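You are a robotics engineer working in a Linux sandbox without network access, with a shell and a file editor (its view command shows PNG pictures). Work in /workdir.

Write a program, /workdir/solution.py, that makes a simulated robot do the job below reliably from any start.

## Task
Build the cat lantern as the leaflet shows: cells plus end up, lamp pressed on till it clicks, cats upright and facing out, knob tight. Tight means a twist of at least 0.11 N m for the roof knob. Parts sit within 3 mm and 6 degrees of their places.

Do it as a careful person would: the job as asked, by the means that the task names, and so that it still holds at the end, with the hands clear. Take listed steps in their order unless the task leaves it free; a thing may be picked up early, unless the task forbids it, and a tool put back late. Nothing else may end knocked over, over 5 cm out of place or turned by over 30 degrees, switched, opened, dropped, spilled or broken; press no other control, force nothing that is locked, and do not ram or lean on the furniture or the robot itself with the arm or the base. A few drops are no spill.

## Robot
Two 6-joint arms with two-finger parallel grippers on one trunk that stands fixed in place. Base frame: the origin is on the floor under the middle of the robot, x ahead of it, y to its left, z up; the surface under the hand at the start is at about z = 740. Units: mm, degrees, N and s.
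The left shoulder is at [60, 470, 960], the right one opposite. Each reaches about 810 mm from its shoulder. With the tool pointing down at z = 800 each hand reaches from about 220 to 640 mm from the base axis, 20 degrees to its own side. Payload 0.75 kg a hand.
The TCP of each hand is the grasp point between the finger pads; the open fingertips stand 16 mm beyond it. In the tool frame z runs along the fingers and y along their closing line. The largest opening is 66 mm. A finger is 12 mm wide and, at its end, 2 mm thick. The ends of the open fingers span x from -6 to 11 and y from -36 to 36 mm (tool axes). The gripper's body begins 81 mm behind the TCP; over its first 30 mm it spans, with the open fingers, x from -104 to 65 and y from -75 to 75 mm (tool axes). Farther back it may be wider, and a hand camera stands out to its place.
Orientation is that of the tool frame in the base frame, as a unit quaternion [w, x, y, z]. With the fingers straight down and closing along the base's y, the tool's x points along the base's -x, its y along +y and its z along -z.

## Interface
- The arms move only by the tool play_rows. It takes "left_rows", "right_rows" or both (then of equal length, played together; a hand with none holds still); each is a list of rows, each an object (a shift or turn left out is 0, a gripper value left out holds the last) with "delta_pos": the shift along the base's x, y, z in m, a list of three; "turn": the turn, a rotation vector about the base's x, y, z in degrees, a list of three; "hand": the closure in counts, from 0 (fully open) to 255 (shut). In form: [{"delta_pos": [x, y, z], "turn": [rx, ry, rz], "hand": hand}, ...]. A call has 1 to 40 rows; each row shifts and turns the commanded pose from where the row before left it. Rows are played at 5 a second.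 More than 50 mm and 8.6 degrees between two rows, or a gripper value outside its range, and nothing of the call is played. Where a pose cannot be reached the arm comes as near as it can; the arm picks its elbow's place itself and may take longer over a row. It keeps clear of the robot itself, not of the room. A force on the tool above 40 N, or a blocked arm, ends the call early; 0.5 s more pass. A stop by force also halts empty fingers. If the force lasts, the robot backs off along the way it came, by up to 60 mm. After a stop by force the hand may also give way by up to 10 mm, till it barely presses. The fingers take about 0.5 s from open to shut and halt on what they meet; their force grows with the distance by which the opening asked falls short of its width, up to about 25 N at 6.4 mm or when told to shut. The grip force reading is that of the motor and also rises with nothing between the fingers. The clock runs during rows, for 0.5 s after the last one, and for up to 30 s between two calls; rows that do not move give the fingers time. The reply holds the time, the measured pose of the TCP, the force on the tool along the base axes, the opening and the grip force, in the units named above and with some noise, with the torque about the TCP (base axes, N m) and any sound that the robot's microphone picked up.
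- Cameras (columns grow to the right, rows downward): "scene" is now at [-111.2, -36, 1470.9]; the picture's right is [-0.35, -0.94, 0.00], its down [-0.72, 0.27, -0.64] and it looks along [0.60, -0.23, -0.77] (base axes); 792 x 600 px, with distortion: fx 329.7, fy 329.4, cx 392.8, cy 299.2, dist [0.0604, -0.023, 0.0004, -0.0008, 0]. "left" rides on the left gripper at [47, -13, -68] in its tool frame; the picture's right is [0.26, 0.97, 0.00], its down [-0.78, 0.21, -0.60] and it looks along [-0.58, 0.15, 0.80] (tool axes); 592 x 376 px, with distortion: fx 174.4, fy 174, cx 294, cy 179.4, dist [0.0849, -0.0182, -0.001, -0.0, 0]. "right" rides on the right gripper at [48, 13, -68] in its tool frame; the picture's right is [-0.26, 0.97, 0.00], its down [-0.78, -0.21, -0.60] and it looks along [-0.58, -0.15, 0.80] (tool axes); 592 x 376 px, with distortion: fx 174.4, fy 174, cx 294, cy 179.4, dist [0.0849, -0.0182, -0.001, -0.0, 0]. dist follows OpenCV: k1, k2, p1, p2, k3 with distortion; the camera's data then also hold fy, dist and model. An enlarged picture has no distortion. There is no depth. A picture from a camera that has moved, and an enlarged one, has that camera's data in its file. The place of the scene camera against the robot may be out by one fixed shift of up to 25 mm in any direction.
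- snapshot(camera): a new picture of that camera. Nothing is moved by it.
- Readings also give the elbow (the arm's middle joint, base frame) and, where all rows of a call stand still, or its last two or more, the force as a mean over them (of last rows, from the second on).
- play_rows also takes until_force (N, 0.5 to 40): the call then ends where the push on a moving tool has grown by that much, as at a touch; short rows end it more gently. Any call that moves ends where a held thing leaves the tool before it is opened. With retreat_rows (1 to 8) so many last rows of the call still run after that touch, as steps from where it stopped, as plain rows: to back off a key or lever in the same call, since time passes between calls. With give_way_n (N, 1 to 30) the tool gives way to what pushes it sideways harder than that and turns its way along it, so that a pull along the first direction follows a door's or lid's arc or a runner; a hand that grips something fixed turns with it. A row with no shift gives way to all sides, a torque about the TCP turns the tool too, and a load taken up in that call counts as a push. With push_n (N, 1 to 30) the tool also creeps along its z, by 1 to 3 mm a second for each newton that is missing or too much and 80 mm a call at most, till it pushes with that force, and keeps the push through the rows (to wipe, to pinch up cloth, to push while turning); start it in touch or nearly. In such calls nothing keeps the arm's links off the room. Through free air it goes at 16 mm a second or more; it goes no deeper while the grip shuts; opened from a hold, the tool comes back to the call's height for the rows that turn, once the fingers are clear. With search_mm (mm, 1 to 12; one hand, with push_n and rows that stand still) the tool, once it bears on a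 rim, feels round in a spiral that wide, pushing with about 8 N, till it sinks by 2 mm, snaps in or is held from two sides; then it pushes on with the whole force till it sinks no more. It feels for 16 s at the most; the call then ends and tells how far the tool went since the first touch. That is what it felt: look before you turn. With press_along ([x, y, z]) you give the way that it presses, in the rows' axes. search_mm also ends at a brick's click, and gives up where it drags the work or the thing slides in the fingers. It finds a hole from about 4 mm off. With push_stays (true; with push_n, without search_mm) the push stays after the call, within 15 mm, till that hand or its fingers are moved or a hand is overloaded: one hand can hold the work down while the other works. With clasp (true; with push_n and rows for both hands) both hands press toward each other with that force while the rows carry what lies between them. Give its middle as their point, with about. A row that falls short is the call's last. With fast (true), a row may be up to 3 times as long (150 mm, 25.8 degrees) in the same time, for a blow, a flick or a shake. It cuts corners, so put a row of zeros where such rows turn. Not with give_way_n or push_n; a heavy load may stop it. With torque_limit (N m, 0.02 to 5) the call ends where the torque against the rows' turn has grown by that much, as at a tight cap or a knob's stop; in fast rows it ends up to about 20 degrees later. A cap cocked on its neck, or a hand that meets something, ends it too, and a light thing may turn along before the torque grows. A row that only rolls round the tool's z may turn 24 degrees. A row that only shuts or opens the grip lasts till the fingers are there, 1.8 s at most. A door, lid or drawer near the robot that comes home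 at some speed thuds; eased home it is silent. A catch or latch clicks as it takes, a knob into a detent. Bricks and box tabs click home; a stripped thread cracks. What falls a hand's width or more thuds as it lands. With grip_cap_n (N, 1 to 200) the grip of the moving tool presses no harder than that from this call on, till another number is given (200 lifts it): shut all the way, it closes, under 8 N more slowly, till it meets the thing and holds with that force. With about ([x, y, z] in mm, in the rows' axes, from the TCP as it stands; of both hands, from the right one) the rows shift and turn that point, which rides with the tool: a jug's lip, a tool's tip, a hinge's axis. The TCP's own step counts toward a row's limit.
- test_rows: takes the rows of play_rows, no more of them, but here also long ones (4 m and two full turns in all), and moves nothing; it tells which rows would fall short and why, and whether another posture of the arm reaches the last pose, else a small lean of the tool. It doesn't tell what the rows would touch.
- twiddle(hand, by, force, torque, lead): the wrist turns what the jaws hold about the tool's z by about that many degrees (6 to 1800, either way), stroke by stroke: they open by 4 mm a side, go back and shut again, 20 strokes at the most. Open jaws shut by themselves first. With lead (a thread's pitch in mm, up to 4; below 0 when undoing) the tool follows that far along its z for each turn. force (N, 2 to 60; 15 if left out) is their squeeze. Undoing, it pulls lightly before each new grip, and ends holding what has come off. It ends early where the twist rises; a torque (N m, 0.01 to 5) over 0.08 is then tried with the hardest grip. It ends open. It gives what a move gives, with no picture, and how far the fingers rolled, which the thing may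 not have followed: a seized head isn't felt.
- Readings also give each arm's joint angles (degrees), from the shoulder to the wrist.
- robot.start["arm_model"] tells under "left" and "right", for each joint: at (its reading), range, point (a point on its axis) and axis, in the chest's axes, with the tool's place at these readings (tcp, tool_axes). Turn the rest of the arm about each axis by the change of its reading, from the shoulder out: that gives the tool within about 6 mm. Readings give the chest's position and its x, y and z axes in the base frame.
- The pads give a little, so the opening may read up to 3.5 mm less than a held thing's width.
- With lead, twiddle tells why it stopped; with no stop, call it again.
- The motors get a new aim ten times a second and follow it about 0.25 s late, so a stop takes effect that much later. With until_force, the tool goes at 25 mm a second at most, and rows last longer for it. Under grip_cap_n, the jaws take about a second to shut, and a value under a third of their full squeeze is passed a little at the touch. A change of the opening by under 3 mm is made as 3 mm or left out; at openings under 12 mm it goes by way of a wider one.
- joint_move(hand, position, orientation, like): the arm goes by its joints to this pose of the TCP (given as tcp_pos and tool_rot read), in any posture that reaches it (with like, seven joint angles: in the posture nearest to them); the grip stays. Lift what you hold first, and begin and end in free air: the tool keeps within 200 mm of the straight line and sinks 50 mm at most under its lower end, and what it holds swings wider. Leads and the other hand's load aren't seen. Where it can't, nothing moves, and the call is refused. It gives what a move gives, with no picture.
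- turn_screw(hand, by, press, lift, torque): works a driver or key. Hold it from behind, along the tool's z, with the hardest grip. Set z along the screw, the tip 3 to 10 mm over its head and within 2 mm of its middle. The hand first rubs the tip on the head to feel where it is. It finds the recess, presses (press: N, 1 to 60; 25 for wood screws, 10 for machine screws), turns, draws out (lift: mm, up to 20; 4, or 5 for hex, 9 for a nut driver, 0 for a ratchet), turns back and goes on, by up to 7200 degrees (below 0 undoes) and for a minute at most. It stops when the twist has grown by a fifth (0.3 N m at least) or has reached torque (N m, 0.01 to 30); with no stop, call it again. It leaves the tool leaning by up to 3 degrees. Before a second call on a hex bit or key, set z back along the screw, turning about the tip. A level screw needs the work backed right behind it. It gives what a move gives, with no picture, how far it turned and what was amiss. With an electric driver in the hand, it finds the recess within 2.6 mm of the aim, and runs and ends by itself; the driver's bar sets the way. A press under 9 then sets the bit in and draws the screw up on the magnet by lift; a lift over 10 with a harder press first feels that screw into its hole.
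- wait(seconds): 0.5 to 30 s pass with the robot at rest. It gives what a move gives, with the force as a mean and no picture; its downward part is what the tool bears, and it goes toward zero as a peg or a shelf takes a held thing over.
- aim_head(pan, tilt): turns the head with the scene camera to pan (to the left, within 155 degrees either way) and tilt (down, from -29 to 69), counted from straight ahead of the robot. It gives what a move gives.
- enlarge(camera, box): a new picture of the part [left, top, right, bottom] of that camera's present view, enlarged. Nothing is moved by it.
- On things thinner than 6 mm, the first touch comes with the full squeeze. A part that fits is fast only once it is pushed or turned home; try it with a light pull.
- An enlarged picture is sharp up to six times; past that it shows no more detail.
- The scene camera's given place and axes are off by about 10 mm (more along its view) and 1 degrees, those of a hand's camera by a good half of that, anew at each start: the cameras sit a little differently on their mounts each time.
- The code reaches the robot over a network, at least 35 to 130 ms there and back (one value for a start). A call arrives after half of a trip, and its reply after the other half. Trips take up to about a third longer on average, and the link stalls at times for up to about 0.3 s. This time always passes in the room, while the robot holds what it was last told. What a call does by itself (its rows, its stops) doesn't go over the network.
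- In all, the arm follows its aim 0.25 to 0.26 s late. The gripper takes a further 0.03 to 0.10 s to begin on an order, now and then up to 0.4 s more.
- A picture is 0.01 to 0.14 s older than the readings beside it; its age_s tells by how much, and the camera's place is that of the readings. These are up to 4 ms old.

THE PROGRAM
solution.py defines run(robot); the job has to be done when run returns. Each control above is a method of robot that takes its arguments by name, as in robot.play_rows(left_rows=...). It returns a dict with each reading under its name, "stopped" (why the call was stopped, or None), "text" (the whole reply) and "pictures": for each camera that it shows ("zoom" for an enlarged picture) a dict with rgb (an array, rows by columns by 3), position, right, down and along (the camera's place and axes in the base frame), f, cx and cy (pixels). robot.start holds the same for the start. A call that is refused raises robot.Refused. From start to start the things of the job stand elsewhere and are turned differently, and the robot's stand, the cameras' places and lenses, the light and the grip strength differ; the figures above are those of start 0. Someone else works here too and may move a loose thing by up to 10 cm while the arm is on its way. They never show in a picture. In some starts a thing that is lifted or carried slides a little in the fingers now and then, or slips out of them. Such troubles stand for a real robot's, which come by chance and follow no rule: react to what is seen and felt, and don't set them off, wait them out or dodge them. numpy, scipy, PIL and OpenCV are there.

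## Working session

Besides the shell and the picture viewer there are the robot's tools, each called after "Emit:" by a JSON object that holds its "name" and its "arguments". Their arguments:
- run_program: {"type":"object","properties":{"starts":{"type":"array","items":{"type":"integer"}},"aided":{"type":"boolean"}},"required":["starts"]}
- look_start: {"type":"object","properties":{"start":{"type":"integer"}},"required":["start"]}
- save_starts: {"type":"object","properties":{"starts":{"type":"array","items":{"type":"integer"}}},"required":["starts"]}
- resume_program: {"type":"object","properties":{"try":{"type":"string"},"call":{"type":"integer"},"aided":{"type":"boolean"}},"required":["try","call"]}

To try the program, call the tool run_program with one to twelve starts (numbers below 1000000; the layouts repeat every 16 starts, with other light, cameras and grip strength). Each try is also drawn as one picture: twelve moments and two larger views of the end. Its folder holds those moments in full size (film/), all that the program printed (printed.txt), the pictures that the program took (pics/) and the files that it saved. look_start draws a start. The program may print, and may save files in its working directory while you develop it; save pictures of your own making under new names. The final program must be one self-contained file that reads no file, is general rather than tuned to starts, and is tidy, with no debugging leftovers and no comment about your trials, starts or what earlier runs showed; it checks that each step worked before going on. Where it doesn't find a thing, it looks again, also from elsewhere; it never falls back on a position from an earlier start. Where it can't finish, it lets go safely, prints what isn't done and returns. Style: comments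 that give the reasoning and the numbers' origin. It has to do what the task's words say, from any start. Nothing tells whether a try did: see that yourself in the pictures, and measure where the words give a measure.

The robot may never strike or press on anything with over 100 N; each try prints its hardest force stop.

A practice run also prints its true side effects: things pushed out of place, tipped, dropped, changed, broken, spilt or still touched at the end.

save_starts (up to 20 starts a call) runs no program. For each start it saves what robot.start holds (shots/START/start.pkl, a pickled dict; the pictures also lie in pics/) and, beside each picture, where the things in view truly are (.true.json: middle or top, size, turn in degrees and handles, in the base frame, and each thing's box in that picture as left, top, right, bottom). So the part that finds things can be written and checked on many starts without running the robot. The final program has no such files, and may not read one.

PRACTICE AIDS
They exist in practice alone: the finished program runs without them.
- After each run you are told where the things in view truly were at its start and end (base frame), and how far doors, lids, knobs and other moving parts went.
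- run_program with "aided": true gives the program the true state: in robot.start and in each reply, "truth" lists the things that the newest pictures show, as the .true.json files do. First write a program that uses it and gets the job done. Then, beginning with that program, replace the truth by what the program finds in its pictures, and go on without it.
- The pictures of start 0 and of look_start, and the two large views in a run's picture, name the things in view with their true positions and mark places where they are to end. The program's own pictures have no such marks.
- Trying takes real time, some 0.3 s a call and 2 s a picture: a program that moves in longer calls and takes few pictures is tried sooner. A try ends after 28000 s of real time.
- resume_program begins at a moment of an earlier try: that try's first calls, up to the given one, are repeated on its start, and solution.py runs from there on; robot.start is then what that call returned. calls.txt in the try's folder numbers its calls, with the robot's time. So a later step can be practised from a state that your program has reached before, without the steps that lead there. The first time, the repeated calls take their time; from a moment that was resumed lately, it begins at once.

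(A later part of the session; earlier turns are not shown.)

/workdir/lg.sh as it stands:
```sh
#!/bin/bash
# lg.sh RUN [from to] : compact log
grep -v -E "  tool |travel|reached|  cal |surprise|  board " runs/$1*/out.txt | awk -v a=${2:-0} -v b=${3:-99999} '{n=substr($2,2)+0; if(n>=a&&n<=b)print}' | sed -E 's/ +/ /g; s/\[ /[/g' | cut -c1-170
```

```bash
cd /workdir && cat src/60_bench.py
```

```text
# ---------------------------------------------------------------- looking and moving at the bench

class Trouble(Exception):
    """A step did not work."""


UPRIGHT = pose(R=turn(Y * 180))                  # the tool pointing straight down


def pointing(azimuth, tilt, roll=0):
    """The tool's axes when it leans out by tilt toward azimuth, rolled about its own z."""
    return about(2, azimuth) @ about(1, 180 - tilt) @ about(2, roll)


def around(point, size):
    """The corners of a box that reaches so far from a point."""
    return point + (np.indices((2, 2, 2)).reshape(3, -1).T * 2 - 1) * np.array(size)


class Bench:
    """The robot, the board before it and the things that are known to be there."""

    def __init__(self, robot):
        self.robot = robot
        self.arms = [Arm(robot, 'right'), Arm(robot, 'left')]
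        self.eye = Frame(np.eye(4))
        self.deck = Frame(np.eye(4), shape=DECK)
        self.board, self.base = Frame(at(), shape=BOARD), Frame(at(), shape=BASE)
        self.leaflet = Frame(at(*LEAFLET_REST), shape=WEDGE)
        self.parts, self.surveyed = kit_in_holders(), False

    def other(self, arm):
        return self.arms[arm is self.arms[0]]

    def solids(self):
        return [self.board, self.base, self.deck, *self.parts, *self.arms[0].body, *self.arms[1].body]

    def room(self, without=(), besides=()):
        things = [p for p in self.parts if p.parent is None and p not in without]
        return Room([self.board, self.base, self.deck, self.leaflet, *things, *besides])

    def look(self, arm, points=None, most=6):
        """A picture from an arm's camera, or the scene camera, enlarged on these points."""
        name, camera = (arm.side, arm.camera) if arm else ('scene', self.eye)
        lens = self.robot.start['pictures'][name]
        size = np.array(lens['rgb'].shape[1::-1])
        middle, half = size / 2, size / 2
        if points is not None:
            seen = carry(inv(camera.place()), points)
            flat = np.clip(seen[:, :2] / np.maximum(seen[:, 2:], 1), -2, 2)
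            pixels = flat * (1 + lens['dist'][0] * (flat ** 2).sum(1, keepdims=True)) * lens['f']
            pixels = np.clip(pixels + [lens['cx'], lens['cy']], 0, size)
            half = half * np.clip(((np.ptp(pixels, axis=0) + 12) / size).max(), 1 / most, 1)
            middle = np.clip((pixels.min(0) + pixels.max(0)) / 2, half, size - half)
        reply = self.robot.enlarge(camera=name, box=np.round(np.r_[middle - half, middle + half]).astype(int).tolist())
        return View(reply['pictures']['zoom'], camera)

    def rest_joints(self, arm):
        """Beside the board's end and high over it, where the arm hides nothing from the scene camera."""
        return joints_for(pose((235, 20 * arm.sign, 110), pointing(0, 10)))

    def rest(self, arm):
        if np.abs(arm.q - self.rest_joints(arm)).max() > 3:
            self.travel(arm, self.rest_joints(arm))

    def passable(self, arm, path, room, crowd, berth):
        """Whether the arm and what it holds keep clear along these joint readings, by this share of the margins."""
        poses = np.array([arm.tool_at(q) for q in path])
        tips, roots, palm = hand_points(arm.side, arm.width)
        load = [carry(p.T, p.points) for p in self.parts if p.parent is arm.tool]
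        forearms = np.array([T @ arm.wrist(q) for T, q in zip(poses, path)])
        bodies = [(poses, np.concatenate([tips[::3], roots, *load]), 4), (poses, palm, 6), (forearms, FOREARM_POINTS, 10)]
        # Fast rows cut corners, so away from its ends the path needs a wider berth.
        gone = norm(poses[:, None, :3, 3] - poses[[0, -1], :3, 3], axis=2).min(1)
        for frames, points, margin in bodies:
            if not (room.clear(frames[1:], points, int(margin * berth)).all()
                    and room.clear(frames[gone > 45], points, int(18 * berth)).all()):
                return False
            placed = points[::3] @ frames[:, :3, :3].transpose(0, 2, 1) + frames[:, None, :3, 3]
            gaps = crowd.query(placed, distance_upper_bound=41)[0].min(1)
            if (gaps < np.clip(gone * 0.6, 10, 40) * berth)[1:].any():
                return False
        return True

    def travel(self, arm, goal):
        """Takes an arm to these joint readings: straight if it can, else over the things or round them."""
        room, other = self.room(), self.other(arm)
        crowd = cKDTree(np.concatenate(
            [carry(other.tool.T, np.concatenate(hand_points(other.side, other.width))),
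             carry(other.forearm.T, FOREARM_POINTS),
             *(carry(p.place(), p.points) for p in self.parts if p.parent is other.tool)]))

        def moved(q, rise, back):
            T = arm.tool_at(q)
            for inward in range(0, 200, 15):
                near = arm.joints(shifted(T, Z * rise - T[:3, 2] * back - inward * heading(q[0])))
                if near[2] > LOWEST[2]:
                    break
            return np.clip(near, LOWEST, HIGHEST)

        routes = [[goal]]
        for rise, back in ((50, 0), (0, 70), (100, 0), (50, 120), (160, 0)):
            first, last = moved(arm.q, rise, back), moved(goal, rise, back)
            routes += [[first, goal], [last, goal], [first, last, goal]]
        routes += [[first, self.rest_joints(arm), last, goal] for first, last, _ in routes[3::3]]
        arm.goal = goal
        # Where there is no wide way, a narrow one is taken slowly.
        for berth, stops in ((berth, stops) for berth in (1, 0.5) for stops in routes):
            legs = zip([arm.q] + stops, stops)
            path = np.concatenate([np.linspace(a, b, int(np.abs((b - a) * [9, 9, 7, 4, 4, 2]).max() / 14) + 2)[1:] for a, b in legs])
            if self.passable(arm, np.r_[[arm.q], path], room, crowd, berth):
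                #dbg dbg('travel',arm.side,len(stops),goal,'NARROW'*(berth<1))
                if arm.swing(stops, berth ** 1.5)['stopped']:
                    raise Trouble(f'the {arm.side} arm met something on its way')
                return
        raise Trouble(f'no clear way for the {arm.side} arm')

    def find_board(self):
        """Clears the view, and finds the board with the scene camera."""
        for arm in self.arms:
            arm.swing([self.rest_joints(arm)])
        self.robot.aim_head(pan=0, tilt=50)
        for _ in range(3):
            picture = self.robot.enlarge(camera='scene', box=[132, 90, 660, 490])['pictures']['zoom']
            # The search spans 220 mm round the middle of both arms' reach, over a table 740 mm high.
            self.eye.T = at(-430, 60, TABLE_Z - 740) @ camera_pose(picture)
            things = [self.board, self.base, *self.parts]
            if register(View(picture, self.eye), self.eye, things, [], 220) > 0.45:
                break
        else:
            raise Trouble('the board with the kit is not in view')
        self.find_leaflet(View(picture, self.eye))
        self.deck.T = self.eye.T @ inv(camera_pose(picture))
        self.deck.T = at(*self.deck.T[:2, 3], TABLE_Z - 740, bearing(self.deck.T[:, 0]))
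        for arm in self.arms:
            arm.stand = self.deck.T @ arm.shoulder
            arm.update()

    def find_leaflet(self, view):
        """Puts the leaflet in place of the wedge that has stood for it."""
        tries = [Frame(at(*LEAFLET_REST) @ at(y=y), spread((20, 25, 0.3), (0.1, 0.5, 6)), shape=LEAFLET) for y in (-60, 0, 60)]
        fits = [fit([view], [leaflet], [leaflet], self.parts)[0] for leaflet in tries]
        #dbg dbg('leaflet',fits,tries[np.argmax(fits)].T[:3,3])
        if max(fits) > 0.75:
            self.leaflet = tries[np.argmax(fits)]

    def calibrate(self, arm):
        """Looks at the board with the wrist in several postures."""
        things = [self.board, self.base, *self.parts]
        aim = np.array([10, 190, 20] if arm.sign > 0 else [0, -40, 10])
        outward = bearing(aim - arm.stand[:3, 3])
        for aside, tilt, roll in ((0, 25, 0), (0, 45, 75), (50, 40, -20), (-45, 35, 10), (0, 15, -80), (0, 55, -10)):
            R = pointing(outward + aside * arm.sign, tilt, roll)
            poses = np.array([pose(aim - R[:, 2] * far, R) for far in range(150, 330, 15)])
            good = (room_in_joints(arm.joints(poses)) > 0) & self.room().takes_hand(poses, arm.side, WIDEST, (60, 60, 60))
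            if not good.any():
                continue
            self.travel(arm, arm.joints(poses[good][0]))
            view = self.look(arm, around(aim, (110, 110, 20)), most=1.6)
            if arm.sightings:
                arm.tool.cov = arm.tool_doubt()
                agree, _, (arm.tool.cov,) = fit([view], things, [arm.tool], self.solids())
            else:
                agree = register(view, arm.tool, things, arm.body, 100)
            #dbg dbg('cal',arm.side,agree,change_of(arm.tool_at(arm.q),arm.tool.T)); keep(view,things,self.solids(),'cal')
            if agree > 0.45:
                arm.calibrate()
            arm.update()
        if len(arm.sightings) < 4:
            raise Trouble(f'the {arm.side} camera does not make out the board')
        self.deck.T = arm.base() @ inv(arm.shoulder)

    def vantage(self, arm, point, eyes):
        """Joint readings that put an arm's camera at one of these places, with the point in plain view."""
        outward = bearing(point - arm.stand[:3, 3])
        turns = np.array([pointing(outward + aside, tilt, roll) for aside in (0, -40, 40, -90, 90)
                          for tilt in range(0, 80, 15) for roll in range(-150, 151, 30)])
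        poses = np.tile(np.eye(4), (len(eyes), len(turns), 1, 1))
        poses[..., :3, :3] = turns
        poses[..., :3, 3] = np.array(eyes)[:, None] - turns @ arm.camera.T[:3, 3]
        poses = poses.reshape(-1, 4, 4)
        # The fingers fill the picture's lower part, so the point should show well above its middle.
        lenses = poses @ arm.camera.T
        seen = unit(((point - lenses[:, :3, 3])[:, None] @ lenses[:, :3, :3])[:, 0])
        aslant = np.arccos(seen @ unit(np.array([0, -0.42, 1]))) / RAD
        q = arm.joints(poses)
        cost = aslant + 0.1 * np.abs(q - arm.q).max(1) + 10 * (np.arange(len(poses)) // len(turns))
        good = np.flatnonzero((aslant < 20) & (room_in_joints(q) > 0))
        good = good[self.room().takes_hand(poses[good], arm.side, arm.width, (25, 25, 25))]
        return q[good[np.argmin(cost[good])]] if len(good) else None

    def covers(self):
        return [self.deck, *self.arms[0].body, *self.arms[1].body]

    def known(self):
        return [self.board, self.base, *self.parts] + [self.leaflet] * (self.leaflet.shape is LEAFLET)

    def locate_tool(self, arm, view):
        """Finds an arm's pose from the known things in a view of its camera, and learns from it.

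        Returns False if the things should show in the view, but do not.
        """
        arm.tool.cov = arm.tool_doubt() + SCATTER
        things = [self.board, self.base, *(p for p in self.parts if p.parent is None)]
        agree, count, (cov,) = fit([view], things, [arm.tool], self.solids())
        #dbg dbg('  tool',arm.side,agree,count,change_of(arm.tool_at(arm.q),arm.tool.T))
        if agree < 0.45 or count < 150:
            arm.update()
            return count < 150
        seen, arm.tool.cov = arm.camera.place(), cov
        arm.calibrate()
        arm.anchor(seen)
        return True

    def follow_board(self):
        """The board slides under a sideways push of some newtons; then all else moves against it."""
        view = self.look(None, around(0 * Z, (BOARD_X, BOARD_Y, 0)))
        room = Frame(np.eye(4))
        view.camera = Frame(self.eye.T, parent=room)
        for shift, far in ((1.5, False), (12, False), (5, True)):
            room.T, room.cov = np.eye(4), spread((shift, shift, 0.02), (0.002, 0.002, shift / 6))
            if far:
                room.T = board_offset(view, [self.board, self.base], self.covers(), 120, range(-30, 31, 3))[0]
            agree = fit([view], [self.board, self.base], [room], self.solids())[0]
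            if agree > 0.5:
                break
        moved = norm(change_of(np.eye(4), room.T) * [1, 1, 0, 0, 0, BOARD_Y * RAD])
        #dbg if moved>.3 or agree<.6: dbg('  board',agree,change_of(np.eye(4), room.T))
        if agree > 0.5 and moved > 0.7:
            for arm in self.arms:
                arm.shift(room.T)
            beside = [p for p in self.parts if p.parent is None and (np.abs(p.middle()[:2]) > [BOARD_X, BOARD_Y]).any()]
            for thing in [self.eye, self.deck, self.leaflet, *beside]:
                thing.T = room.T @ thing.T

    def overview(self):
        """Enlarged pictures of the whole table from the scene camera, whose pose they refine."""
        for arm in self.arms:
            self.rest(arm)
        if self.surveyed:
            self.follow_board()
        self.surveyed = True
        views = [self.look(None, around((x, y, 0), (120, 165, 0))).freeze(self.covers())
                 for x in (-125, 85) for y in (-330, 0, 330)]
        for _ in range(2):
            self.eye.cov = transfer(self.eye.T) @ spread(1.5, 0.5) @ transfer(self.eye.T).T
            fit(views, [self.board, self.base, *self.parts], [self.eye], [], wide=False)
        return views

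    def close_views(self, points):
        """Views from above these points of the table, each taken by the nearer arm."""
        views = []
        for arm in self.arms:
            for point in (np.array([x, y, 10]) for x, y in points if (y > 50) == (arm.sign > 0)):
                home = unit((arm.stand[:3, 3] - point) * [1, 1, 0])
                q = self.vantage(arm, point, [point + Z * 220 + home * k for k in (0, 50, 100, 160)])
                if q is not None:
                    self.travel(arm, q)
                    view = self.look(arm, around(point, (125, 125, 20)), most=3)
                    self.locate_tool(arm, view)
                    views.append(view.freeze(self.covers()))
            self.rest(arm)
        return views

    def search(self, wanted, hints=()):
        """Finds parts of the wanted kinds.  hints are parts in poses where one may well be; it looks there first."""
        points = [(x, y) for x, ys in ((-150, (-300, -70, 140, 350)), (90, (-300, -70, 140, 300, 420))) for y in ys]
        batches = [points]
        if hints:
            points.sort(key=lambda point: norm(point - hints[0].middle()[:2]))
            batches = [points[:2], points[2:]]
        wanted, views, found = list(wanted), [], []

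        def take(searched, least):
            for part in identify(wanted, searched, views, self.known(), least, hints) if wanted else []:
                #dbg dbg('found',part.kind.name,part.rating,part.middle(),angle_between(part.T[:3,2],Z))
                wanted.remove(part.kind)
                self.parts.append(part)
                found.append(part)

        tiles = self.overview()
        for batch in batches:
            close = self.close_views(batch) if wanted else []
            views += [note_light(view, self.board, self.known()) for view in close + tiles * (not views)]
            for searched in [tiles] + [[view] for view in close]:
                take(searched, 0.5)
        take(views, 0.42)
        if wanted:
            raise Trouble(f'a {wanted[0].name} is nowhere to be seen')
        return found

    def measure(self, arm, part, bearers=(), focus=None):
        """Measures a part against an arm's tool, within its covariance; returns the share of it that agrees.

        The hand's camera gives the finest measure across its view, and the scene camera adds the depth.
        """
        wide = self.look(arm, around(part.middle(), 110), most=1.6)
        if not self.locate_tool(arm, wide):
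            self.follow_board()
            self.locate_tool(arm, wide)
        points = carry(part.place(), part.points[::5])
        views = [self.look(None, points), self.look(arm, np.r_[points, around(part.middle(), 20)], most=5)]
        if focus is not None:
            views.append(self.look(arm, focus, most=5))
        # The scene camera's pose was found on the board, and holds less well high over it.
        eye = views[0].camera = Frame(self.eye.T, spread(0.3 + max(part.middle()[2], 0) / 300, 0.001))
        solids, first = self.solids(), part.T
        fit(views, [part], [part], solids)
        for bearer in bearers:
            fit(views, [bearer], [bearer], solids)
        arm.tool.cov = SCATTER
        things = [self.board, self.base, part, *bearers]
        fit(views + [wide], things, [arm.tool, eye, part, *bearers], solids, wide=False)
        arm.anchor(arm.camera.place())
        agree = [Outline(view, [part], solids).agreement() for view in views]
        #dbg dbg('  measure',part.kind.name,[(round(float(a.mean()),2),len(a)) for a in agree if len(a)],change_of(first,part.T))
        #dbg for v in views: keep(v,things,solids,part.kind.name)
        weights = [0.5, 1, 1][:len(views)]
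        return np.dot(weights, [a.sum() for a in agree]) / (np.dot(weights, [len(a) for a in agree]) + 15)
```

```bash
cd /workdir && cat src/65_planning.py
```

```text
# ---------------------------------------------------------------- choosing grips
# The kit lies mostly on the left and the lantern on the right, and with the tool upright
# neither arm reaches both.  So every grip is rated for each arm where a part lies and where it
# belongs.  If no one grip serves for both, the part is set down on the way and taken anew, or
# passed from hand to hand.

GAP = 12             # the open fingers are this much wider than the part
BACK = 40            # the fingers come and go by this much along their length
PASSING = 6          # what passing a part costs, against about 1 for leaning the tool by 30 degrees
RELAY = 3.5          # what setting it down and taking it anew costs
LEAD = 1.25          # the pitch of the knob's thread, as on any M8 stud


def opened(width):
    """Openings under 12 mm are reached by way of wider ones, so they are not asked for."""
    return np.clip(width + GAP, 15, WIDEST)


def strain(arm, q):
    """What a posture costs: joints near their ends, a twisted wrist, and having failed in it before.

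    As the elbow straightens from about 58 degrees, the soft joints hold the tool ever less well.
    """
    slack = room_in_joints(q)
    cost = (np.maximum(10 - slack, 0) ** 2 / 40 + np.maximum(58 - q[..., 2], 0) ** 2 / 70
            + (np.abs(q[..., 3]) + np.abs(q[..., 5])) / 300
            + sum(4 * (np.abs(q - failed).max(-1) < 15) for failed in arm.shunned))
    return np.where(slack > 0, cost, np.inf)


def effort(arm, room, poses, widths, moves):
    """What it costs to work at each of these tool poses; infinite where the arm cannot.

    moves lists the way there and back as (rise, mm back along the tool, whether the hand is open).
    """
    shape, poses = poses.shape[:-2], poses.reshape(-1, 4, 4)
    widths = np.broadcast_to(widths, shape).ravel()
    legs = [shifted(poses @ at(z=-back), Z * rise) for rise, back, _ in moves]
    q = np.array([arm.joints(leg) for leg in legs])
    cost = strain(arm, q).max(0) + (angle_between(poses[:, :3, 2], -Z) / 30) ** 2
    # Near a straight wrist a short move would whirl the forearm round.
    cost[np.ptp(q, axis=0).max(1) > 40] = np.inf
    good = np.isfinite(cost)
    for margins, fine in (((1, 2, 5), np.inf), ((2, 4, 8), 8), ((3, 6, 12), 1.5), ((5, 9, 16), 0.7)):
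        for leg, joints, (_, _, is_open) in zip(legs, q, moves):
            for width in np.unique(widths):
                mine = good & (widths == width)
                good[mine] = room.takes_hand(leg[mine], arm.side, opened(width) if is_open else width, margins)
            good[good] = room.clear(leg[good] @ arm.wrist(joints[good]), FOREARM_POINTS, 16)
        cost[~good] += fine
    return cost.reshape(shape)


def headroom(kind, T, room):
    """How far a part must rise from a pose to be 8 mm clear of everything."""
    points = carry(T, kind.points)
    return max(20, (room.height(points, 8) - points[:, 2]).max() + 8)


def pick_efforts(arm, room, part):
    """The cost of taking a part, for each of its grips and each turn that maps it on itself."""
    kind = part.kind
    rise = headroom(kind, part.T, room)
    moves = [(0, 0, True), (0, BACK / 2, True), (0, BACK, True), (rise / 2, 0, False), (rise, 0, False)]
    return effort(arm, room, part.T @ kind.turns @ kind.grips[:, None], kind.widths[:, None], moves) + kind.costs[:, None]


def letting_down(rise, drop):
    return [(rise, 0, False), ((rise + drop) / 2, 0, False), (drop, 0, True), (drop, BACK / 2, True), (drop, BACK, True)]


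def place_efforts(arm, room, kind, seat, grips, widths):
    """The cost of seating a part, for each of these grips, each turn and each height of letting go."""
    rise = max(headroom(kind, seat, room), kind.entry + 8)
    poses = seat @ kind.turns @ grips[:, None]
    return np.stack([effort(arm, room, poses, np.reshape(widths, (-1, 1)), letting_down(rise, kind.proud + drop))
                     + drop / 10 for drop in kind.drops], -1)


def parking(bench, kind):
    """Two free spots on the board where a part can stand, as near to both shoulders as may be."""
    x, y = np.array([BOARD_X, BOARD_Y]) - 6 - kind.shape.high[:2].max()
    spots = np.array([at(a, b) for a in np.arange(-x, x, 15) for b in np.arange(-y, y, 15)])
    spots = spots[bench.room().clear(spots, kind.points * [1, 1, 0] + Z * 11, 20)]
    found = []
    for spot in sorted(spots, key=lambda T: max(norm((T - arm.stand)[:2, 3]) for arm in bench.arms)):
        if len(found) < 2 and all(norm(spot - other) > 60 for other in found):
            found.append(spot)
    return found


def best_of(costs):
    """The least cost in a table, and where it stands."""
    return (costs.min(), np.unravel_index(costs.argmin(), costs.shape)) if costs.size else (np.inf, None)


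def hands_apart(other, T, side, width):
    """The least distance from a hand to the points of another.  The palm's points lie far apart, so it needs more."""
    tips, roots, palm = hand_points(side, width)
    gaps = other.query(carry(T, np.concatenate([tips, roots, palm])), distance_upper_bound=22)[0]
    return (np.minimum(gaps, 22) - np.repeat([0, 4, 12], [len(tips), len(roots), len(palm)])).min()


class Ways:
    """What it costs to bring a part to one seat from any grip, with up to two passes."""

    def __init__(self, bench, kind, seat, room, spots=()):
        self.bench, self.kind, self.seat, self.room, self.known = bench, kind, seat, room, {}
        direct = {arm: place_efforts(arm, room, kind, seat, kind.grips, kind.widths).min((1, 2)) + kind.costs
                  for arm in bench.arms}
        self.spots = spots
        self.onward = [RELAY + min((pick_efforts(arm, room, Part(kind, spot)).min(1) + direct[arm]).min() for arm in direct)
                       for spot in spots]
        for arm in direct:
            relayed = self.relay(arm, kind.grips, kind.widths).min((0, 2), initial=np.inf)
            direct[arm] = np.minimum(direct[arm], relayed + kind.costs)
        # A first guess at the passes: two hands need about a right angle between them.
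        axes = (kind.turns @ kind.grips[:, None])[..., :3, 2]
        apart = np.einsum('ik,jtk->ijt', axes[:, 0], axes).min(2)
        passing = np.where(apart < 0.6, PASSING + 1.5 * (1 + apart) ** 2, np.inf)
        self.hoped = [direct]
        for _ in range(2):
            self.hoped.append({arm: np.minimum(direct[arm], (passing + self.hoped[-1][bench.other(arm)]).min(1))
                               for arm in direct})

    def relay(self, arm, grips, widths):
        """The cost of going on by way of each spot, for each of these grips and each turn."""
        costs = [effort(arm, self.room, spot @ self.kind.turns @ grips[:, None], np.reshape(widths, (-1, 1)),
                        letting_down(25, 0)) + onward for spot, onward in zip(self.spots, self.onward)]
        return np.reshape(costs, (-1, len(grips), self.kind.folds))

    def cost(self, arm, g, passes=2):
        """The cost from holding a part by its grip number g."""
        if (arm, g, passes) not in self.known:
            cost = self.hoped[0][arm][g]
            if self.hoped[passes][arm][g] < cost:
                cost = min(cost, self.meeting(arm, self.kind.grips[g], self.kind.widths[g], passes - 1)[0])
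            self.known[arm, g, passes] = cost
        return self.known[arm, g, passes]

    def meeting(self, giver, grip, width, more=1):
        """The best pass, with so many more to follow at most: cost, giver's tool pose, taker's grip and width."""
        bench, kind, taker = self.bench, self.kind, self.bench.other(giver)
        turns = kind.turns[::1 + kind.folds // 24]
        grips = (turns @ kind.grips[:, None]).reshape(-1, 4, 4)
        hoped = np.repeat(self.hoped[more][taker], len(turns))
        near = np.flatnonzero(np.isfinite(hoped) & (grips[:, :3, 2] @ grip[:3, 2] < 0.6))
        grips, hoped, numbers = grips[near], hoped[near], near // len(turns)
        # The hands meet midway between the shoulders, each from its own side, at any spin about that line.
        across = unit(grips[:, :3, 2] - grip[:3, 2]) * giver.sign
        side = unit(np.cross(across, grips[:, :3, 2] + grip[:3, 2] + 0.01 * grip[:3, 0]))
        middle = (grips[:, :3] @ [*PINCH, 1] + carry(grip, PINCH)) / 2
        spins = pose([-70, bench.deck.T[1, 3], 200], about(1, np.arange(0, 360, 20)))
        places = spins @ inv(pose(middle, np.stack([side, across, np.cross(side, across)], -1)))[:, None]
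        tools = {giver: places @ grip, taker: places @ grips[:, None]}
        postures = sum(strain(arm, arm.joints(T)) + strain(arm, arm.joints(T @ at(z=-BACK))) / 2
                       + np.maximum(T[..., 2, 2], 0) * 4 for arm, T in tools.items())
        costs = PASSING + postures.min(1, initial=np.inf) / 2
        hand = [cKDTree(carry(grip, np.concatenate(hand_points(giver.side, w)))) for w in (width, opened(width))]
        room, best = bench.room(), (np.inf,)
        for k in np.argsort(costs + hoped):
            if costs[k] + hoped[k] >= best[0]:
                break
            # First the taker's open hand comes, then the giver's opens and goes.
            gap, held, spin = 9, kind.widths[numbers[k]], postures[k].argmin()
            for given, G, w in ((0, grips[k], held), (0, grips[k], opened(held)), (1, grips[k], held),
                                (0, grips[k] @ at(z=-15), opened(held)), (1, shifted(grips[k], 15 * grip[:3, 2]), held)):
                gap = min(gap, hands_apart(hand[given], G, taker.side, w)) if gap > 2 else gap
            cost = costs[k] + (9 - gap) ** 2 / 8
            if gap > 2 and cost + hoped[k] < best[0] and all(
                    room.takes_hand(T[k, spin, None], arm.side, WIDEST, (20, 20, 20))[0] for arm, T in tools.items()):
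                cost += self.cost(taker, numbers[k], more)
                if cost < best[0]:
                    best = (cost, tools[giver][k, spin], grips[k], held)
        return best


def in_order(bench, kind, seats):
    """The ways to some seats, in an order that leaves the hand room at all of them.

    It is found backward: the last seat is the one that is easiest with all the others filled.
    """
    seats, ordered = list(seats), []
    spare = [p for p in bench.parts if p.kind is kind and p.seat is None]
    while seats:
        ways = [Ways(bench, kind, seat, bench.room(spare * (not ordered), [
            Part(kind, other) for other in seats if other is not seat])) for seat in seats]
        last = np.argmin([min(costs.min() for costs in w.hoped[0].values()) for w in ways])
        ordered.insert(0, ways[last])
        del seats[last]
    return ordered


def choose(bench, ordered):
    """The part to take for the first of these seats, the arm, the grip and its width."""
    ways, kind = ordered[0], ordered[0].kind
    parts = [p for p in bench.parts if p.kind is kind and p.seat is None]
    parts = [p for p in parts if p.astray] or parts
    # A part that is hemmed in now may be free later, so the later seats count on room all round.
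    room = bench.room(parts)
    later = np.array([[min(*((costs[arm].min(1) + w.hoped[2][arm]).min() for arm in costs), 50) for w in ordered]
                      for costs in ({arm: pick_efforts(arm, room, p) for arm in bench.arms} for p in parts)])[:, 1:]
    options = []
    for k, part in enumerate(parts):
        rest, room = np.delete(later, k, 0), bench.room([part])
        rest = rest[linear_sum_assignment(rest)].sum()
        for arm in bench.arms:
            options += [(rest + costs.min(), part, arm, g, costs.argmin())
                        for g, costs in enumerate(pick_efforts(arm, room, part))]
    best = (np.inf,)
    for cost, part, arm, g, t in sorted(options, key=lambda o: o[0] + ways.hoped[2][o[2]][o[3]]):
        if cost + ways.hoped[2][arm][g] >= best[0] or len(ways.known) > 60 and np.isfinite(best[0]):
            break
        if cost + ways.cost(arm, g) < best[0]:
            best = (cost + ways.cost(arm, g), part, arm, kind.turns[t] @ kind.grips[g], kind.widths[g])
    if len(best) == 1:
        raise Trouble(f'no hand can bring a {kind.name} to its place')
    return best[1:]


def stroke(arm, axis, T, way):
    """Joint readings that take the tool from a pose round the knob's axis, as far as the arm works well.

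    way is -1 to screw the knob on (clockwise from above) and 1 to undo it.
    """
    angles = np.arange(0, 321, 8) * way
    q = arm.joints(pose(axis + Z * angles[:, None] * LEAD / 360, about(2, angles)) @ pose(-axis) @ T)
    good = (room_in_joints(q) > 5) & (q[:, 2] > 42) & np.r_[True, np.abs(np.diff(q, axis=0)).max(1) < 20]
    return q[1:np.argmin(np.r_[good, False])]


def best_stroke(bench, knob, way):
    """The arm and the grip that turn the knob farthest.  Where the upright tool is out of reach, it leans."""
    def merit(arm, grip):
        T = knob.T @ grip
        return (len(stroke(arm, knob.T[:3, 3], T, way)) - angle_between(T[:3, 2], -Z) / 4
                - strain(arm, arm.joints(T @ at(z=-BACK))) / 4)

    grips = pinches(Z * 17.5, 0, (0, -8, 8, -16, 16, -25, 25), range(0, 360, 10))
    return max(((arm, grip) for arm in bench.arms for grip, _, _ in grips), key=lambda option: merit(*option))
```

```bash
cd /workdir && ./lg.sh 018_start36 870 960
```

```text
1523.8 #873 measure roof [(0.89, 510), (0.93, 423)] [0.3 -0.12 -0.37 -0.09 -0.02 0. ]
1523.8 #873 SEATED roof [0.2 -0. -0.37 -0.09 -0.02 0.09]
1523.8 #873 CHOSE knob [-220.51 -86.11 -0.14] right tilt 30.00 [0. 0. 17.5]
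1532.6 #878 measure knob [(0.69, 159), (0.76, 185)] [1.16 0.06 0.38 -0.81 -1.14 0.82]
1539.6 #881 gripped knob 25.50 [-0.05 0.79 -0.7 -0.11 -0.18 -0.11] [0.8 0.3 0.3]
1541.8 #882 bring right 1.04 0 5.28 inf
1546.8 #886 measure knob [(0.48, 27), (0.85, 179)] [1.09 -0.26 -1.48 0.06 1.86 0.1 ]
1550.6 #887 down 14 0 [0.88 1.33 -0.1 ] [1.9 3.4 -2.5]
1550.6 #891 measure knob [(0.26, 23), (0.8, 186), (0.81, 170)] [-0.05 -0. 0.02 -0.06 0.09 0.07]
1550.6 #891 line [1.83 0.27 0. 0.03 -0.21 0.35] 14.11
1554.7 #892 down 8.90 0 [0.25 0.62 0.4 ] [5.4 4.4 0.4]
1556.3 #893 down 7.90 2 [0.37 0.09 -0.02] [-1. -0.2 -1.6]
1556.3 #897 measure knob [(0.23, 22), (0.81, 184), (0.78, 198)] [0.27 -0.01 -0.15 -0.13 -0.31 0.16]
1556.3 #897 line [2.41 -0.43 0. -0.13 -0.4 0.38] 7.39
1556.3 #897 BLOCKED knob
1561.5 #899 down 14 0 [0.57 0.06 -1.06] [1.5 0.9 -1.1]
1561.5 #903 measure knob [(0.29, 21), (0.79, 187), (0.79, 190)] [-0.3 0. 0.33 -0.01 -0.35 -0.27]
1561.5 #903 line [1.96 -0.39 0. -0.01 -0.4 0.05] 13.15
1565.9 #904 down 8.90 0 [1.38 1.36 2.66] [6. 5. 0.]
1568.1 #905 down 7.90 2 [0.51 0.08 0.31] [2.9 1.7 -1.8]
1568.1 #909 measure knob [(0.26, 23), (0.84, 183), (0.82, 207)] [0.51 0.01 -0.28 0.04 -0.49 -0.02]
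1568.1 #909 line [2.28 -0.45 0. -0.06 -0.63 -0.55] 8.86
1568.1 #909 BLOCKED knob
1572.3 #911 down 14 0 [0.97 0.68 -0.86] [9.7 8.6 -1. ]
1572.3 #915 measure knob [(0.25, 28), (0.82, 186), (0.79, 203)] [0.12 0.01 0.07 0.03 -0.75 -0.22]
1572.3 #915 line [2.17 -0.4 0. 0.01 -0.82 -0.42] 12.02
1576.2 #916 down 8.90 0 [1.46 0.9 -0.13] [-2.3 -1.1 -4.6]
1578.0 #917 down 7.90 2 [1.06 0.36 -0.05] [6.4 6.7 -0.3]
1578.0 #921 measure knob [(0.29, 28), (0.84, 183), (0.8, 235)] [0.54 0. -0.1 0.04 -1.28 -0.42]
1578.0 #921 line [2.27 -0.41 0. 0.04 -1.26 -0.55] 8.32
1578.0 #921 BLOCKED knob
1582.8 #923 down 14 0 [0.63 0.28 -0.16] [4.7 3. -1.6]
1582.8 #927 measure knob [(0.29, 31), (0.81, 183), (0.8, 212)] [0.05 0. 0.08 -0.06 -0.49 -0.08]
1582.8 #927 line [2.12 -0.37 0. -0.14 -0.71 -0.14] 13.54
1587.0 #928 down 8.90 0 [0.8 1.27 4.05] [3.2 2.7 0.4]
1589.0 #929 down 7.90 2 [0.84 1.26 5.04] [-5.2 -3.2 -1.2]
1591.3 #930 down 6.90 3 [2.04 1.73 5.88] [5.6 4.9 4.3]
1593.8 #931 down 5.90 4 [1.41 1.34 6.76] [-6.6 -5.4 0.1]
1593.8 #931 BLOCKED knob
1595.9 #933 down 14 0 [-0.92 -0.02 -1.29] [0.9 0.8 -2.1]
1595.9 #937 measure knob [(0.24, 34), (0.81, 181), (0.78, 227)] [-0.31 -0.08 -0.05 -0.13 1.31 -0.4 ]
1595.9 #937 line [2.01 -0.34 0. 0.26 1.35 -0.36] 12.91
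1600.0 #938 down 8.90 0 [1.45 0.89 4.63] [-1.7 -1.7 -0.5]
1602.0 #939 down 7.90 2 [2.04 1.46 5.46] [4.9 5.3 4. ]
1604.5 #940 down 6.90 3 [1.87 1.25 6.26] [-3.7 -2.2 -0.4]
1606.9 #941 down 5.90 4 [1.91 1.28 7.25] [-5.1 -5.4 -0.1]
1606.9 #941 BLOCKED knob
1609.1 #943 down 14 0 [-0.22 -0.16 0.38] [-1.2 -0.1 -1.5]
1609.1 #947 measure knob [(0.38, 34), (0.75, 182), (0.76, 221)] [-0.4 -0.04 0.03 -0.07 1.32 -0.33]
1609.1 #947 line [2.06 -0.38 0. -0.02 1.33 -0.78] 14.45
1614.5 #948 down 8.90 0 [1.85 1.71 4.41] [-2.2 -0.6 -1.5]
1616.5 #949 down 7.90 2 [2.22 2.1 5.33] [-3. -1.7 -0.3]
1619.0 #950 down 6.90 3 [2.71 2.5 6.25] [1.4 0.8 0.1]
1621.4 #951 down 5.90 4 [3.14 2.68 7.08] [4. 4. 1.9]
1621.4 #951 BLOCKED knob
1623.5 #953 down 14 0 [-0.02 -0.56 0.23] [2.8 3.7 -0.6]
1623.5 #957 measure knob [(0.23, 31), (0.76, 187), (0.78, 242)] [-0.77 0.08 0.21 0.11 1.96 -0.19]
1623.5 #957 line [1.86 -0.3 0. 0.15 2.15 -0.93] 14.35
1628.4 #958 down 8.90 0 [1.56 1.65 4.8 ] [2.9 4. 1.1]
1630.8 #959 down 7.90 2 [2.07 1.94 5.82] [4.1 4.3 3.4]
1633.2 #960 down 6.90 3 [1.78 1.55 6.81] [-7. -6.4 -0.2]
```

```bash
cd /workdir && for s in 32 39 40 42; do echo == $s; grep -n "CHOSE knob" runs/018_start$s/out.txt | head -2; n=$(grep "CHOSE knob" runs/018_start$s/out.txt | tail -1 | awk '{print substr($2,2)}'); ./lg.sh 018_start$s $n $((n+50)) | head -40; done
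```

```text
== 32
698:1485.0 #859 CHOSE knob [ -31.1  -130.72   13.35] right tilt 15.00 [-0.  -0.  17.5]
1485.0 #859 measure roof [(0.84, 470), (0.91, 387)] [0.49 -0.22 -0.29 0.08 -0.2 -0.09]
1485.0 #859 SEATED roof [0.18 -0.82 -0.29 0.08 -0.2 0.93]
1485.0 #859 CHOSE knob [-31.1 -130.72 13.35] right tilt 15.00 [-0. -0. 17.5]
1493.2 #864 measure knob [(0.8, 69), (0.97, 182)] [0.57 0.05 -0.07 -0.53 -0.92 -0.04]
1496.5 #868 measure knob [(0.85, 54), (0.98, 156)] [-0.5 -0.65 -0.4 -0.65 0.82 -0.62]
1503.7 #871 gripped knob 25.50 [0.24 -0.08 0.18 -0. -0.02 0.04] [-0.7 0.5 0.4]
1505.9 #872 bring right 0.28 0 4.54 inf
1509.9 #876 measure knob [(0.23, 47), (0.83, 183)] [0.73 0.56 -0.65 0.41 -0.66 -0.53]
1513.6 #877 down 14 0 [0.16 -0.84 -0.22] [-3.8 -5.1 -3.2]
1513.6 #881 measure knob [(0.36, 47), (0.78, 187), (0.8, 214)] [-0.19 -0.1 0.39 0.17 -0.19 -0.43]
1513.6 #881 line [0.22 -0.66 0. 0.17 -0.08 -0.18] 14.50
1517.7 #882 down 8.90 0 [-0.78 -1.25 0.41] [-4.6 -5.1 -2.9]
1519.5 #883 down 7.90 2 [0.33 -0.07 -0.01] [4.1 6.2 0.8]
1519.5 #887 measure knob [(0.47, 47), (0.84, 185), (0.82, 235)] [0.39 0.42 -0.25 1.18 -1.04 -0.46]
1519.5 #887 line [1.34 0.97 0. 1.23 -0.98 -0.32] 7.23
1523.6 #888 down 7.20 0 [0.29 -0.36 0.39] [5.5 7.7 0.4]
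1525.2 #889 down 6.20 2 [0.13 -0.38 0.58] [1.6 4.7 -0.8]
1533.9 #890 STROKE right 152 [-0.97 -3.7 149.58] 0.04 [-9.2 -11.7 -4.5] None
1538.5 #896 measure knob [(0.72, 90), (0.95, 176)] [0.55 0.54 -0.38 -1. 0.58 -0.05]
1538.5 #896 SEATED knob [-0.04 -1.18 6.82 -1.01 0.57 0.99]
1552.3 #902 measure knob [(0.77, 98), (0.98, 171)] [0.16 0.25 -0.05 -0.13 0.2 0.03]
1555.3 #906 measure knob [(0.82, 96), (0.99, 171)] [0.12 0.07 -0.14 -0.11 0.16 0.01]
== 39
660:1281.7 #809 CHOSE knob [-118.32  -54.81   13.5 ] right tilt 0.00 [ 0.   0.  17.5]
676:1326.6 #831 CHOSE knob [ -59.53 -103.96   13.36] right tilt 15.00 [-0.  -0.  17.5]
1326.6 #831 found knob 0.66 [-59.53 -103.96 13.36] 0.92
1326.6 #831 CHOSE knob [-59.53 -103.96 13.36] right tilt 15.00 [-0. -0. 17.5]
1337.3 #836 measure knob [(0.66, 70), (0.99, 146)] [-0.08 -0.67 -0.38 -0.98 0.2 3.81]
1340.7 #840 measure knob [(0.67, 70), (0.92, 159)] [-0.1 0.03 0.06 -0.07 0. -1. ]
1348.2 #843 gripped knob 25.50 [0.61 0.22 -0.43 -0.16 0.23 -0.18] [-1. 0. 1.5]
1350.6 #844 bring right 0.27 0 3.77 inf
1354.7 #848 measure knob [(0.33, 49), (0.75, 191)] [1.08 1.03 -0.33 0.48 -0.87 0.83]
1359.3 #849 down 14 0 [-0.37 0.22 0.06] [-1.4 0.1 -3.4]
1359.3 #853 measure knob [(0.38, 50), (0.78, 196), (0.73, 228)] [-0.25 -0.3 0.42 -0.18 -0.03 0.82]
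1359.3 #853 line [-0.73 -0.54 0. -0.4 -0.15 1.05] 14.58
1363.7 #854 down 8.90 0 [1.31 -0.49 -0.34] [7.1 4.2 0.4]
1365.3 #855 down 7.90 2 [1.27 -0.53 0.65] [5.2 3.3 1.9]
1367.0 #856 down 6.90 3 [1.46 0.16 0.34] [4.9 3.8 0.2]
1367.0 #860 measure knob [(0.41, 49), (0.8, 197), (0.79, 245)] [-0.03 0.13 -0.13 0.65 0.11 -0.08]
1367.0 #860 line [1.04 1.11 0. 0.64 -0.12 0.25] 6.80
1371.3 #861 down 7.20 0 [0.81 -0.75 0.19] [-2.7 -1.1 -2.9]
1372.9 #862 down 6.20 2 [0.92 0.04 0.17] [-2.8 -0.8 -1.4]
1382.2 #863 STROKE right 152 [-0.21 -1.31 147.31] 0.07 [-2.9 -1.6 -1.2] None
1386.0 #869 measure knob [(0.87, 92), (0.78, 172)] [-0.86 0.33 -0.01 0.29 -0.15 -0.09]
1386.0 #869 SEATED knob [-0.42 -0.44 7.19 0.29 -0.15 -0.09]
1399.8 #875 measure knob [(0.78, 93), (0.91, 186)] [0.05 -0.04 -0.18 0.16 0. 0.18]
1407.3 #878 gripped knob 26.00 [1.12 0.33 0.78 -0.03 -0.15 0.05] [5.8 2.6 1.1]
1422.5 #880 STROKE right 320 [0.19 -0.28 145.61] 0.01 [6.8 5. 2.1] None
== 40
733:1482.3 #918 CHOSE knob [ -84.35 -259.43   13.86] right tilt 7.00 [ 0.   0.  17.5]
1482.3 #918 measure roof [(0.88, 483), (0.91, 377)] [0.11 -0.45 0.08 -0.11 0.2 -0.08]
1482.3 #918 SEATED roof [-0.59 -0.35 0.08 -0.12 0.2 0.28]
1482.3 #918 CHOSE knob [-84.35 -259.43 13.86] right tilt 7.00 [0. 0. 17.5]
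1490.3 #923 measure knob [(0.81, 91), (0.98, 177)] [-0.08 0.5 -0.17 0.79 0.05 2.14]
1497.3 #926 gripped knob 25.40 [0.12 -0.19 -0.17 -0. -0.09 0.19] [1.4 0.1 -0.4]
1499.5 #927 bring right 0.18 0 4.29 inf
1504.2 #931 measure knob [(0.53, 62), (0.85, 181)] [0.1 0.03 -0.27 -0.33 -0.64 -0.35]
1507.8 #932 down 14 0 [-0.29 0.09 0.45] [-7.7 -7.8 -4.9]
1507.8 #936 measure knob [(0.62, 60), (0.79, 180), (0.82, 245)] [0.04 0.05 -0.09 -0.12 0.01 -0.48]
1507.8 #936 line [-0.26 0.17 0. -0.17 0.1 -0.32] 14.33
1512.1 #937 down 8.90 0 [0.54 0.91 2.18] [2.4 2.4 0.5]
1513.8 #938 down 7.90 2 [0.6 -0.04 0.46] [-6.7 -7.4 -3.9]
1513.8 #942 measure knob [(0.63, 59), (0.82, 179), (0.83, 234)] [0.16 0.16 -0.16 0.36 -0.15 -0.78]
1513.8 #942 line [0.92 0.37 0. 0.33 -0.08 -0.72] 8.00
1517.2 #943 down 7.20 0 [0.41 -0.05 0.87] [-4.9 -6. -3.8]
1518.8 #944 down 6.20 2 [0.86 0.71 1.16] [2. 2.3 0.1]
1526.1 #945 STROKE right 112 [2.06 -0.48 149.66] 0.01 [-12.4 -13.6 -5.9] None
1529.9 #951 measure knob [(0.81, 101), (0.98, 181)] [0.89 0.13 -0.69 -0.6 0.36 -0.18]
1529.9 #951 SEATED knob [0.79 -0.92 6.51 -0.6 0.36 0.29]
1541.4 #956 measure knob [(0.83, 105), (0.96, 186)] [-0.6 0.2 0.53 -0.23 0.1 -0.24]
1549.0 #959 gripped knob 26.00 [0.95 -0.23 -1.09 0.06 0.04 0.02] [11.5 13.3 6.9]
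1560.5 #961 STROKE right 312 [0.61 0.3 147.28] -0.00 [-10.1 -11.3 -0.1] None
== 42
633:1247.8 #775 CHOSE knob [ -36.99 -145.86   13.32] right tilt 7.00 [ 0.   0.  17.5]
1247.8 #775 measure roof [(0.76, 429), (0.87, 377)] [0.47 0.17 -0.59 -0.24 -0.19 0.08]
1247.8 #775 SEATED roof [-1.2 -0.04 -0.59 -0.24 -0.19 -0.1 ]
1247.8 #775 CHOSE knob [-36.99 -145.86 13.32] right tilt 7.00 [0. 0. 17.5]
1256.4 #780 measure knob [(0.81, 64), (0.92, 166)] [0.95 -0.68 -1.45 -0.84 -0.19 -0.56]
1263.8 #783 gripped knob 25.40 [0.49 -0.46 -0.2 -0.08 0.06 0.21] [0.5 0.2 0.1]
1266.0 #784 bring right 0.42 0 16.33 inf
1270.3 #788 measure knob [(0.6, 58), (0.75, 178)] [0.22 0.35 0.33 0.87 -0.54 0.1 ]
1274.2 #789 down 14 0 [0.45 0.34 1.11] [7.9 10.6 2. ]
1274.2 #793 measure knob [(0.66, 58), (0.75, 176), (0.74, 242)] [0.07 -0.1 0.05 -0.2 -0.18 -0.59]
1274.2 #793 line [0.4 0.18 0. -0.02 -0.49 -0.66] 14.88
1278.9 #794 down 8.90 0 [-1.4 -0.55 -0.1 ] [1.5 2. -2.3]
1280.6 #795 down 7.90 2 [-0.93 -1.18 -0.72] [6.2 7.9 0.4]
1280.6 #799 measure knob [(0.69, 58), (0.74, 176), (0.78, 236)] [0.23 0.25 -0.06 0.6 -0.76 0.01]
1280.6 #799 line [0.97 0.34 0. 0.52 -0.67 -0.1 ] 7.35
1285.0 #800 down 7.20 0 [-0.06 -0.85 1.24] [3.8 4.7 0.4]
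1286.8 #801 down 6.20 2 [0.29 -0.18 1.33] [6.9 8.5 1.7]
1294.5 #802 STROKE right 104 [-2.04 -4.18 147.9 ] 0.00 [-3.7 -5.4 -3.8] None
1298.5 #808 measure knob [(0.61, 93), (0.99, 168)] [2.68 0.67 -0.25 -0.16 0.43 -0.4 ]
1298.5 #808 SEATED knob [-0.31 -1.3 6.95 -0.16 0.43 -0.47]
1311.9 #813 measure knob [(0.76, 98), (0.96, 169)] [0.22 0.36 -0.22 -0.32 -0.02 -0.18]
1315.3 #817 measure knob [(0.82, 98), (0.98, 175)] [0.06 0.2 0.01 -0.11 0.1 0.02]
1322.9 #820 gripped knob 26.00 [-0.85 0.59 -0.55 -0.03 0.31 0.03] [8.8 11.6 1.4]
1335.5 #822 STROKE right 320 [-0.04 -2.5 146.42] 0.04 [10.3 14.7 3. ] None
```

```bash
cd /workdir && tail -qn1 runs/018_start{32,36,39,40,42}/out.txt; ls runs/018_start36 | grep -v jpg; ls runs/018_start36/pics | wc -l; grep -v -E "  tool |travel|  cal |  board " runs/018_start40/out.txt | awk '{n=substr($2,2)+0; if(n>=956&&n<=1045)print}' | sed -E 's/ +/ /g; s/\[ /[/g' | cut -c1-150
```

```text
1881.3 #1063 END real 5359 cpu 305
2673.6 #1753 END real 10736 cpu 486
1709.9 #1019 END real 5199 cpu 299
1907.8 #1140 END real 5149 cpu 332
1749.2 #1073 END real 5276 cpu 294
calls.txt
film
film.png
log.pkl
out.txt
pics
printed.txt
solution.py
states.pkl
1918
1541.4 #956 measure knob [(0.83, 105), (0.96, 186)] [-0.6 0.2 0.53 -0.23 0.1 -0.24]
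1545.3 #957 reached 14 [0.23 -0.24 -11.7 -0.01 -0.35 0.01] [-2.6 -2.2 -3.8]
1547.2 #958 reached 0 [0.17 -0.11 -1.18 -0.05 -0.24 0. ] [-8.8 -10. -4.1]
1549.0 #959 gripped knob 26.00 [0.95 -0.23 -1.09 0.06 0.04 0.02] [11.5 13.3 6.9]
1560.5 #961 STROKE right 312 [0.61 0.3 147.28] -0.00 [-10.1 -11.3 -0.1] None
1576.3 #969 measure knob [(0.77, 103), (0.95, 188)] [-0.65 -1.01 -0.74 0.37 0.23 0.05]
1580.4 #970 reached 14 [-0.31 -1.28 -13.15 -0.09 -0.06 0.1 ] [2.1 2.6 -1.1]
1582.5 #971 reached 0 [0.04 -1. -2.87 0.01 0.15 0.14] [7.7 9. 3.2]
1584.1 #972 reached 0 [-0.98 -0.54 1.62 -0.09 -0.49 0.1 ] [-6.2 -6.2 -4.8]
1585.7 #973 reached 0 [-0.5 0.18 0.88 -0.29 -0.33 0.08] [-5.9 -6.9 -3.8]
1587.8 #974 gripped knob 26.00 [0.23 -0.83 0.03 -0.03 0.01 0.07] [-1.3 -0.2 1. ]
1598.2 #976 STROKE right 312 [1.13 1.34 145.88] 0.00 [12.1 13.2 4.1] None
1613.8 #984 measure knob [(0.79, 103), (0.94, 187)] [-0.1 -0.95 -0.72 0.12 0.05 0.21]
1617.7 #985 reached 14 [-1.01 -2.14 -14.05 -0.05 -0.17 0.2 ] [-5.3 -5.2 -3.6]
1619.6 #986 reached 0 [0.09 -2.17 -3.67 0.16 0.23 0.25] [3.9 3.9 2. ]
1621.2 #987 reached 0 [-0.13 -1.92 -4.07 0.1 0.14 0.25] [2.7 2. 1.7]
1622.8 #988 reached 0 [-0.11 -1.6 -4.46 0.03 0.02 0.2 ] [-11.3 -11.6 -3.5]
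1624.3 #989 reached 0 [0.12 -1.63 -4.57 0.09 0.08 0.21] [4.5 4.4 1.3]
1625.9 #990 reached 0 [0.36 -1.73 -2.45 0.07 0.19 0.17] [-1. -1.2 -1.7]
1628.0 #991 TROUBLE the fingers did not get hold of the knob
1631.1 #996 measure knob [(0.8, 103), (0.93, 190)] [0.07 -0.15 -0.02 -0.13 0.04 0.06]
1635.1 #997 reached 14 [0.1 -1.08 -15.69 -0.03 -0.24 0.08] [-6.5 -7.7 -3.6]
1637.1 #998 reached 0 [-0.13 -1.07 -2.59 0.02 -0.19 0.13] [-5.6 -6.4 -2.7]
1638.6 #999 reached 0 [-0.16 -0.98 -2.09 0.02 -0.19 0.14] [-9.4 -9.6 -3.5]
1640.1 #1000 reached 0 [-0.09 -0.93 -3. 0.04 -0.15 0.14] [-3.1 -3.3 -1.4]
1641.7 #1001 reached 0 [-0.08 -0.93 -2.89 -0.01 -0.13 0.13] [-9. -9.3 -4.6]
1643.2 #1002 reached 0 [0.21 -1.13 -3.6 0.06 -0.05 0.13] [-6.5 -6.8 -3.2]
1645.4 #1003 TROUBLE the fingers did not get hold of the knob
1648.4 #1008 measure knob [(0.81, 103), (0.96, 188)] [-0.03 -0.08 -0.02 -0.23 0.01 0.05]
1652.2 #1009 reached 14 [0.15 -0.61 -17.33 -0.04 0.06 0.3 ] [-10.7 -10.9 -4.6]
1654.5 #1010 reached 0 [-0.35 -0.81 -4.36 -0. -0.11 0.27] [-11.6 -13. -3.6]
1656.0 #1011 reached 0 [0.61 -1.08 -2.67 0.1 0.19 0.28] [-2.3 -2.7 -1.7]
1657.6 #1012 reached 0 [0.6 -1.07 -2.98 0.12 0.22 0.28] [-0.4 -0.5 -1.3]
1659.1 #1013 reached 0 [0.6 -1.07 -2.98 0.12 0.22 0.28] [-3.1 -3.4 -1.3]
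1660.7 #1014 reached 0 [0.61 -1.07 -3.06 0.11 0.22 0.28] [-3.1 -3.2 -2.3]
1662.9 #1015 TROUBLE the fingers did not get hold of the knob
1666.5 #1020 measure knob [(0.79, 103), (0.96, 167)] [-0.07 0.07 0.03 -0.01 0.2 0.16]
1670.2 #1021 reached 14 [-0.16 -0.89 -15.52 -0.1 -0.04 0.21] [-8.4 -9.1 -5.2]
1672.2 #1022 reached 0 [0.27 -1.24 -3.63 0.12 0.18 0.3 ] [8.3 9. 3. ]
1673.9 #1023 reached 0 [-0.24 -1.33 -5.26 0.11 -0. 0.33] [-11.7 -12.1 -4.2]
1675.4 #1024 reached 0 [-0.62 -0.87 -3.54 0.02 -0.07 0.34] [-2.6 -3.7 -1. ]
1677.0 #1025 reached 0 [-0.25 -0.93 -4.43 0. 0.02 0.33] [-8.5 -7.3 -2.9]
1678.5 #1026 reached 0 [0.07 -1.23 -4.45 0.11 0.12 0.33] [4.5 5.6 2.4]
1680.7 #1027 TROUBLE the fingers did not get hold of the knob
1684.2 #1032 measure knob [(0.81, 103), (0.94, 189)] [0.05 -0.02 0.01 -0.29 0.05 0.01]
1688.0 #1033 reached 14 [-0.04 -1.15 -15.37 -0.1 -0.18 0.05] [-8. -10.2 -4. ]
1689.9 #1034 reached 0 [-0.01 -0.95 -1.86 -0.07 -0.07 0.14] [-7.6 -8. -3.4]
1691.5 #1035 reached 0 [-0.02 -0.86 -2.65 -0.13 -0.06 0.13] [-6.3 -8.7 -2.7]
1693.2 #1036 reached 0 [0.06 -1.13 -2.08 -0.02 -0.04 0.14] [-1.9 -2. -1.7]
1694.8 #1037 reached 0 [-0.27 -1.07 -1.38 -0.03 -0.06 0.14] [-5.4 -6. -2.6]
1696.4 #1038 reached 0 [-0.02 -1.18 -2.6 0.04 -0.05 0.15] [-5.2 -7. -3.1]
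1698.4 #1039 gripped knob 26.00 [0.04 -1.02 -4.86 -0.11 0.03 0.11] [-2.5 -2.1 0.1]
1712.8 #1041 STROKE right 312 [-0.89 0.04 147.49] 0.04 [-6.4 -8.4 -2.6] None
```

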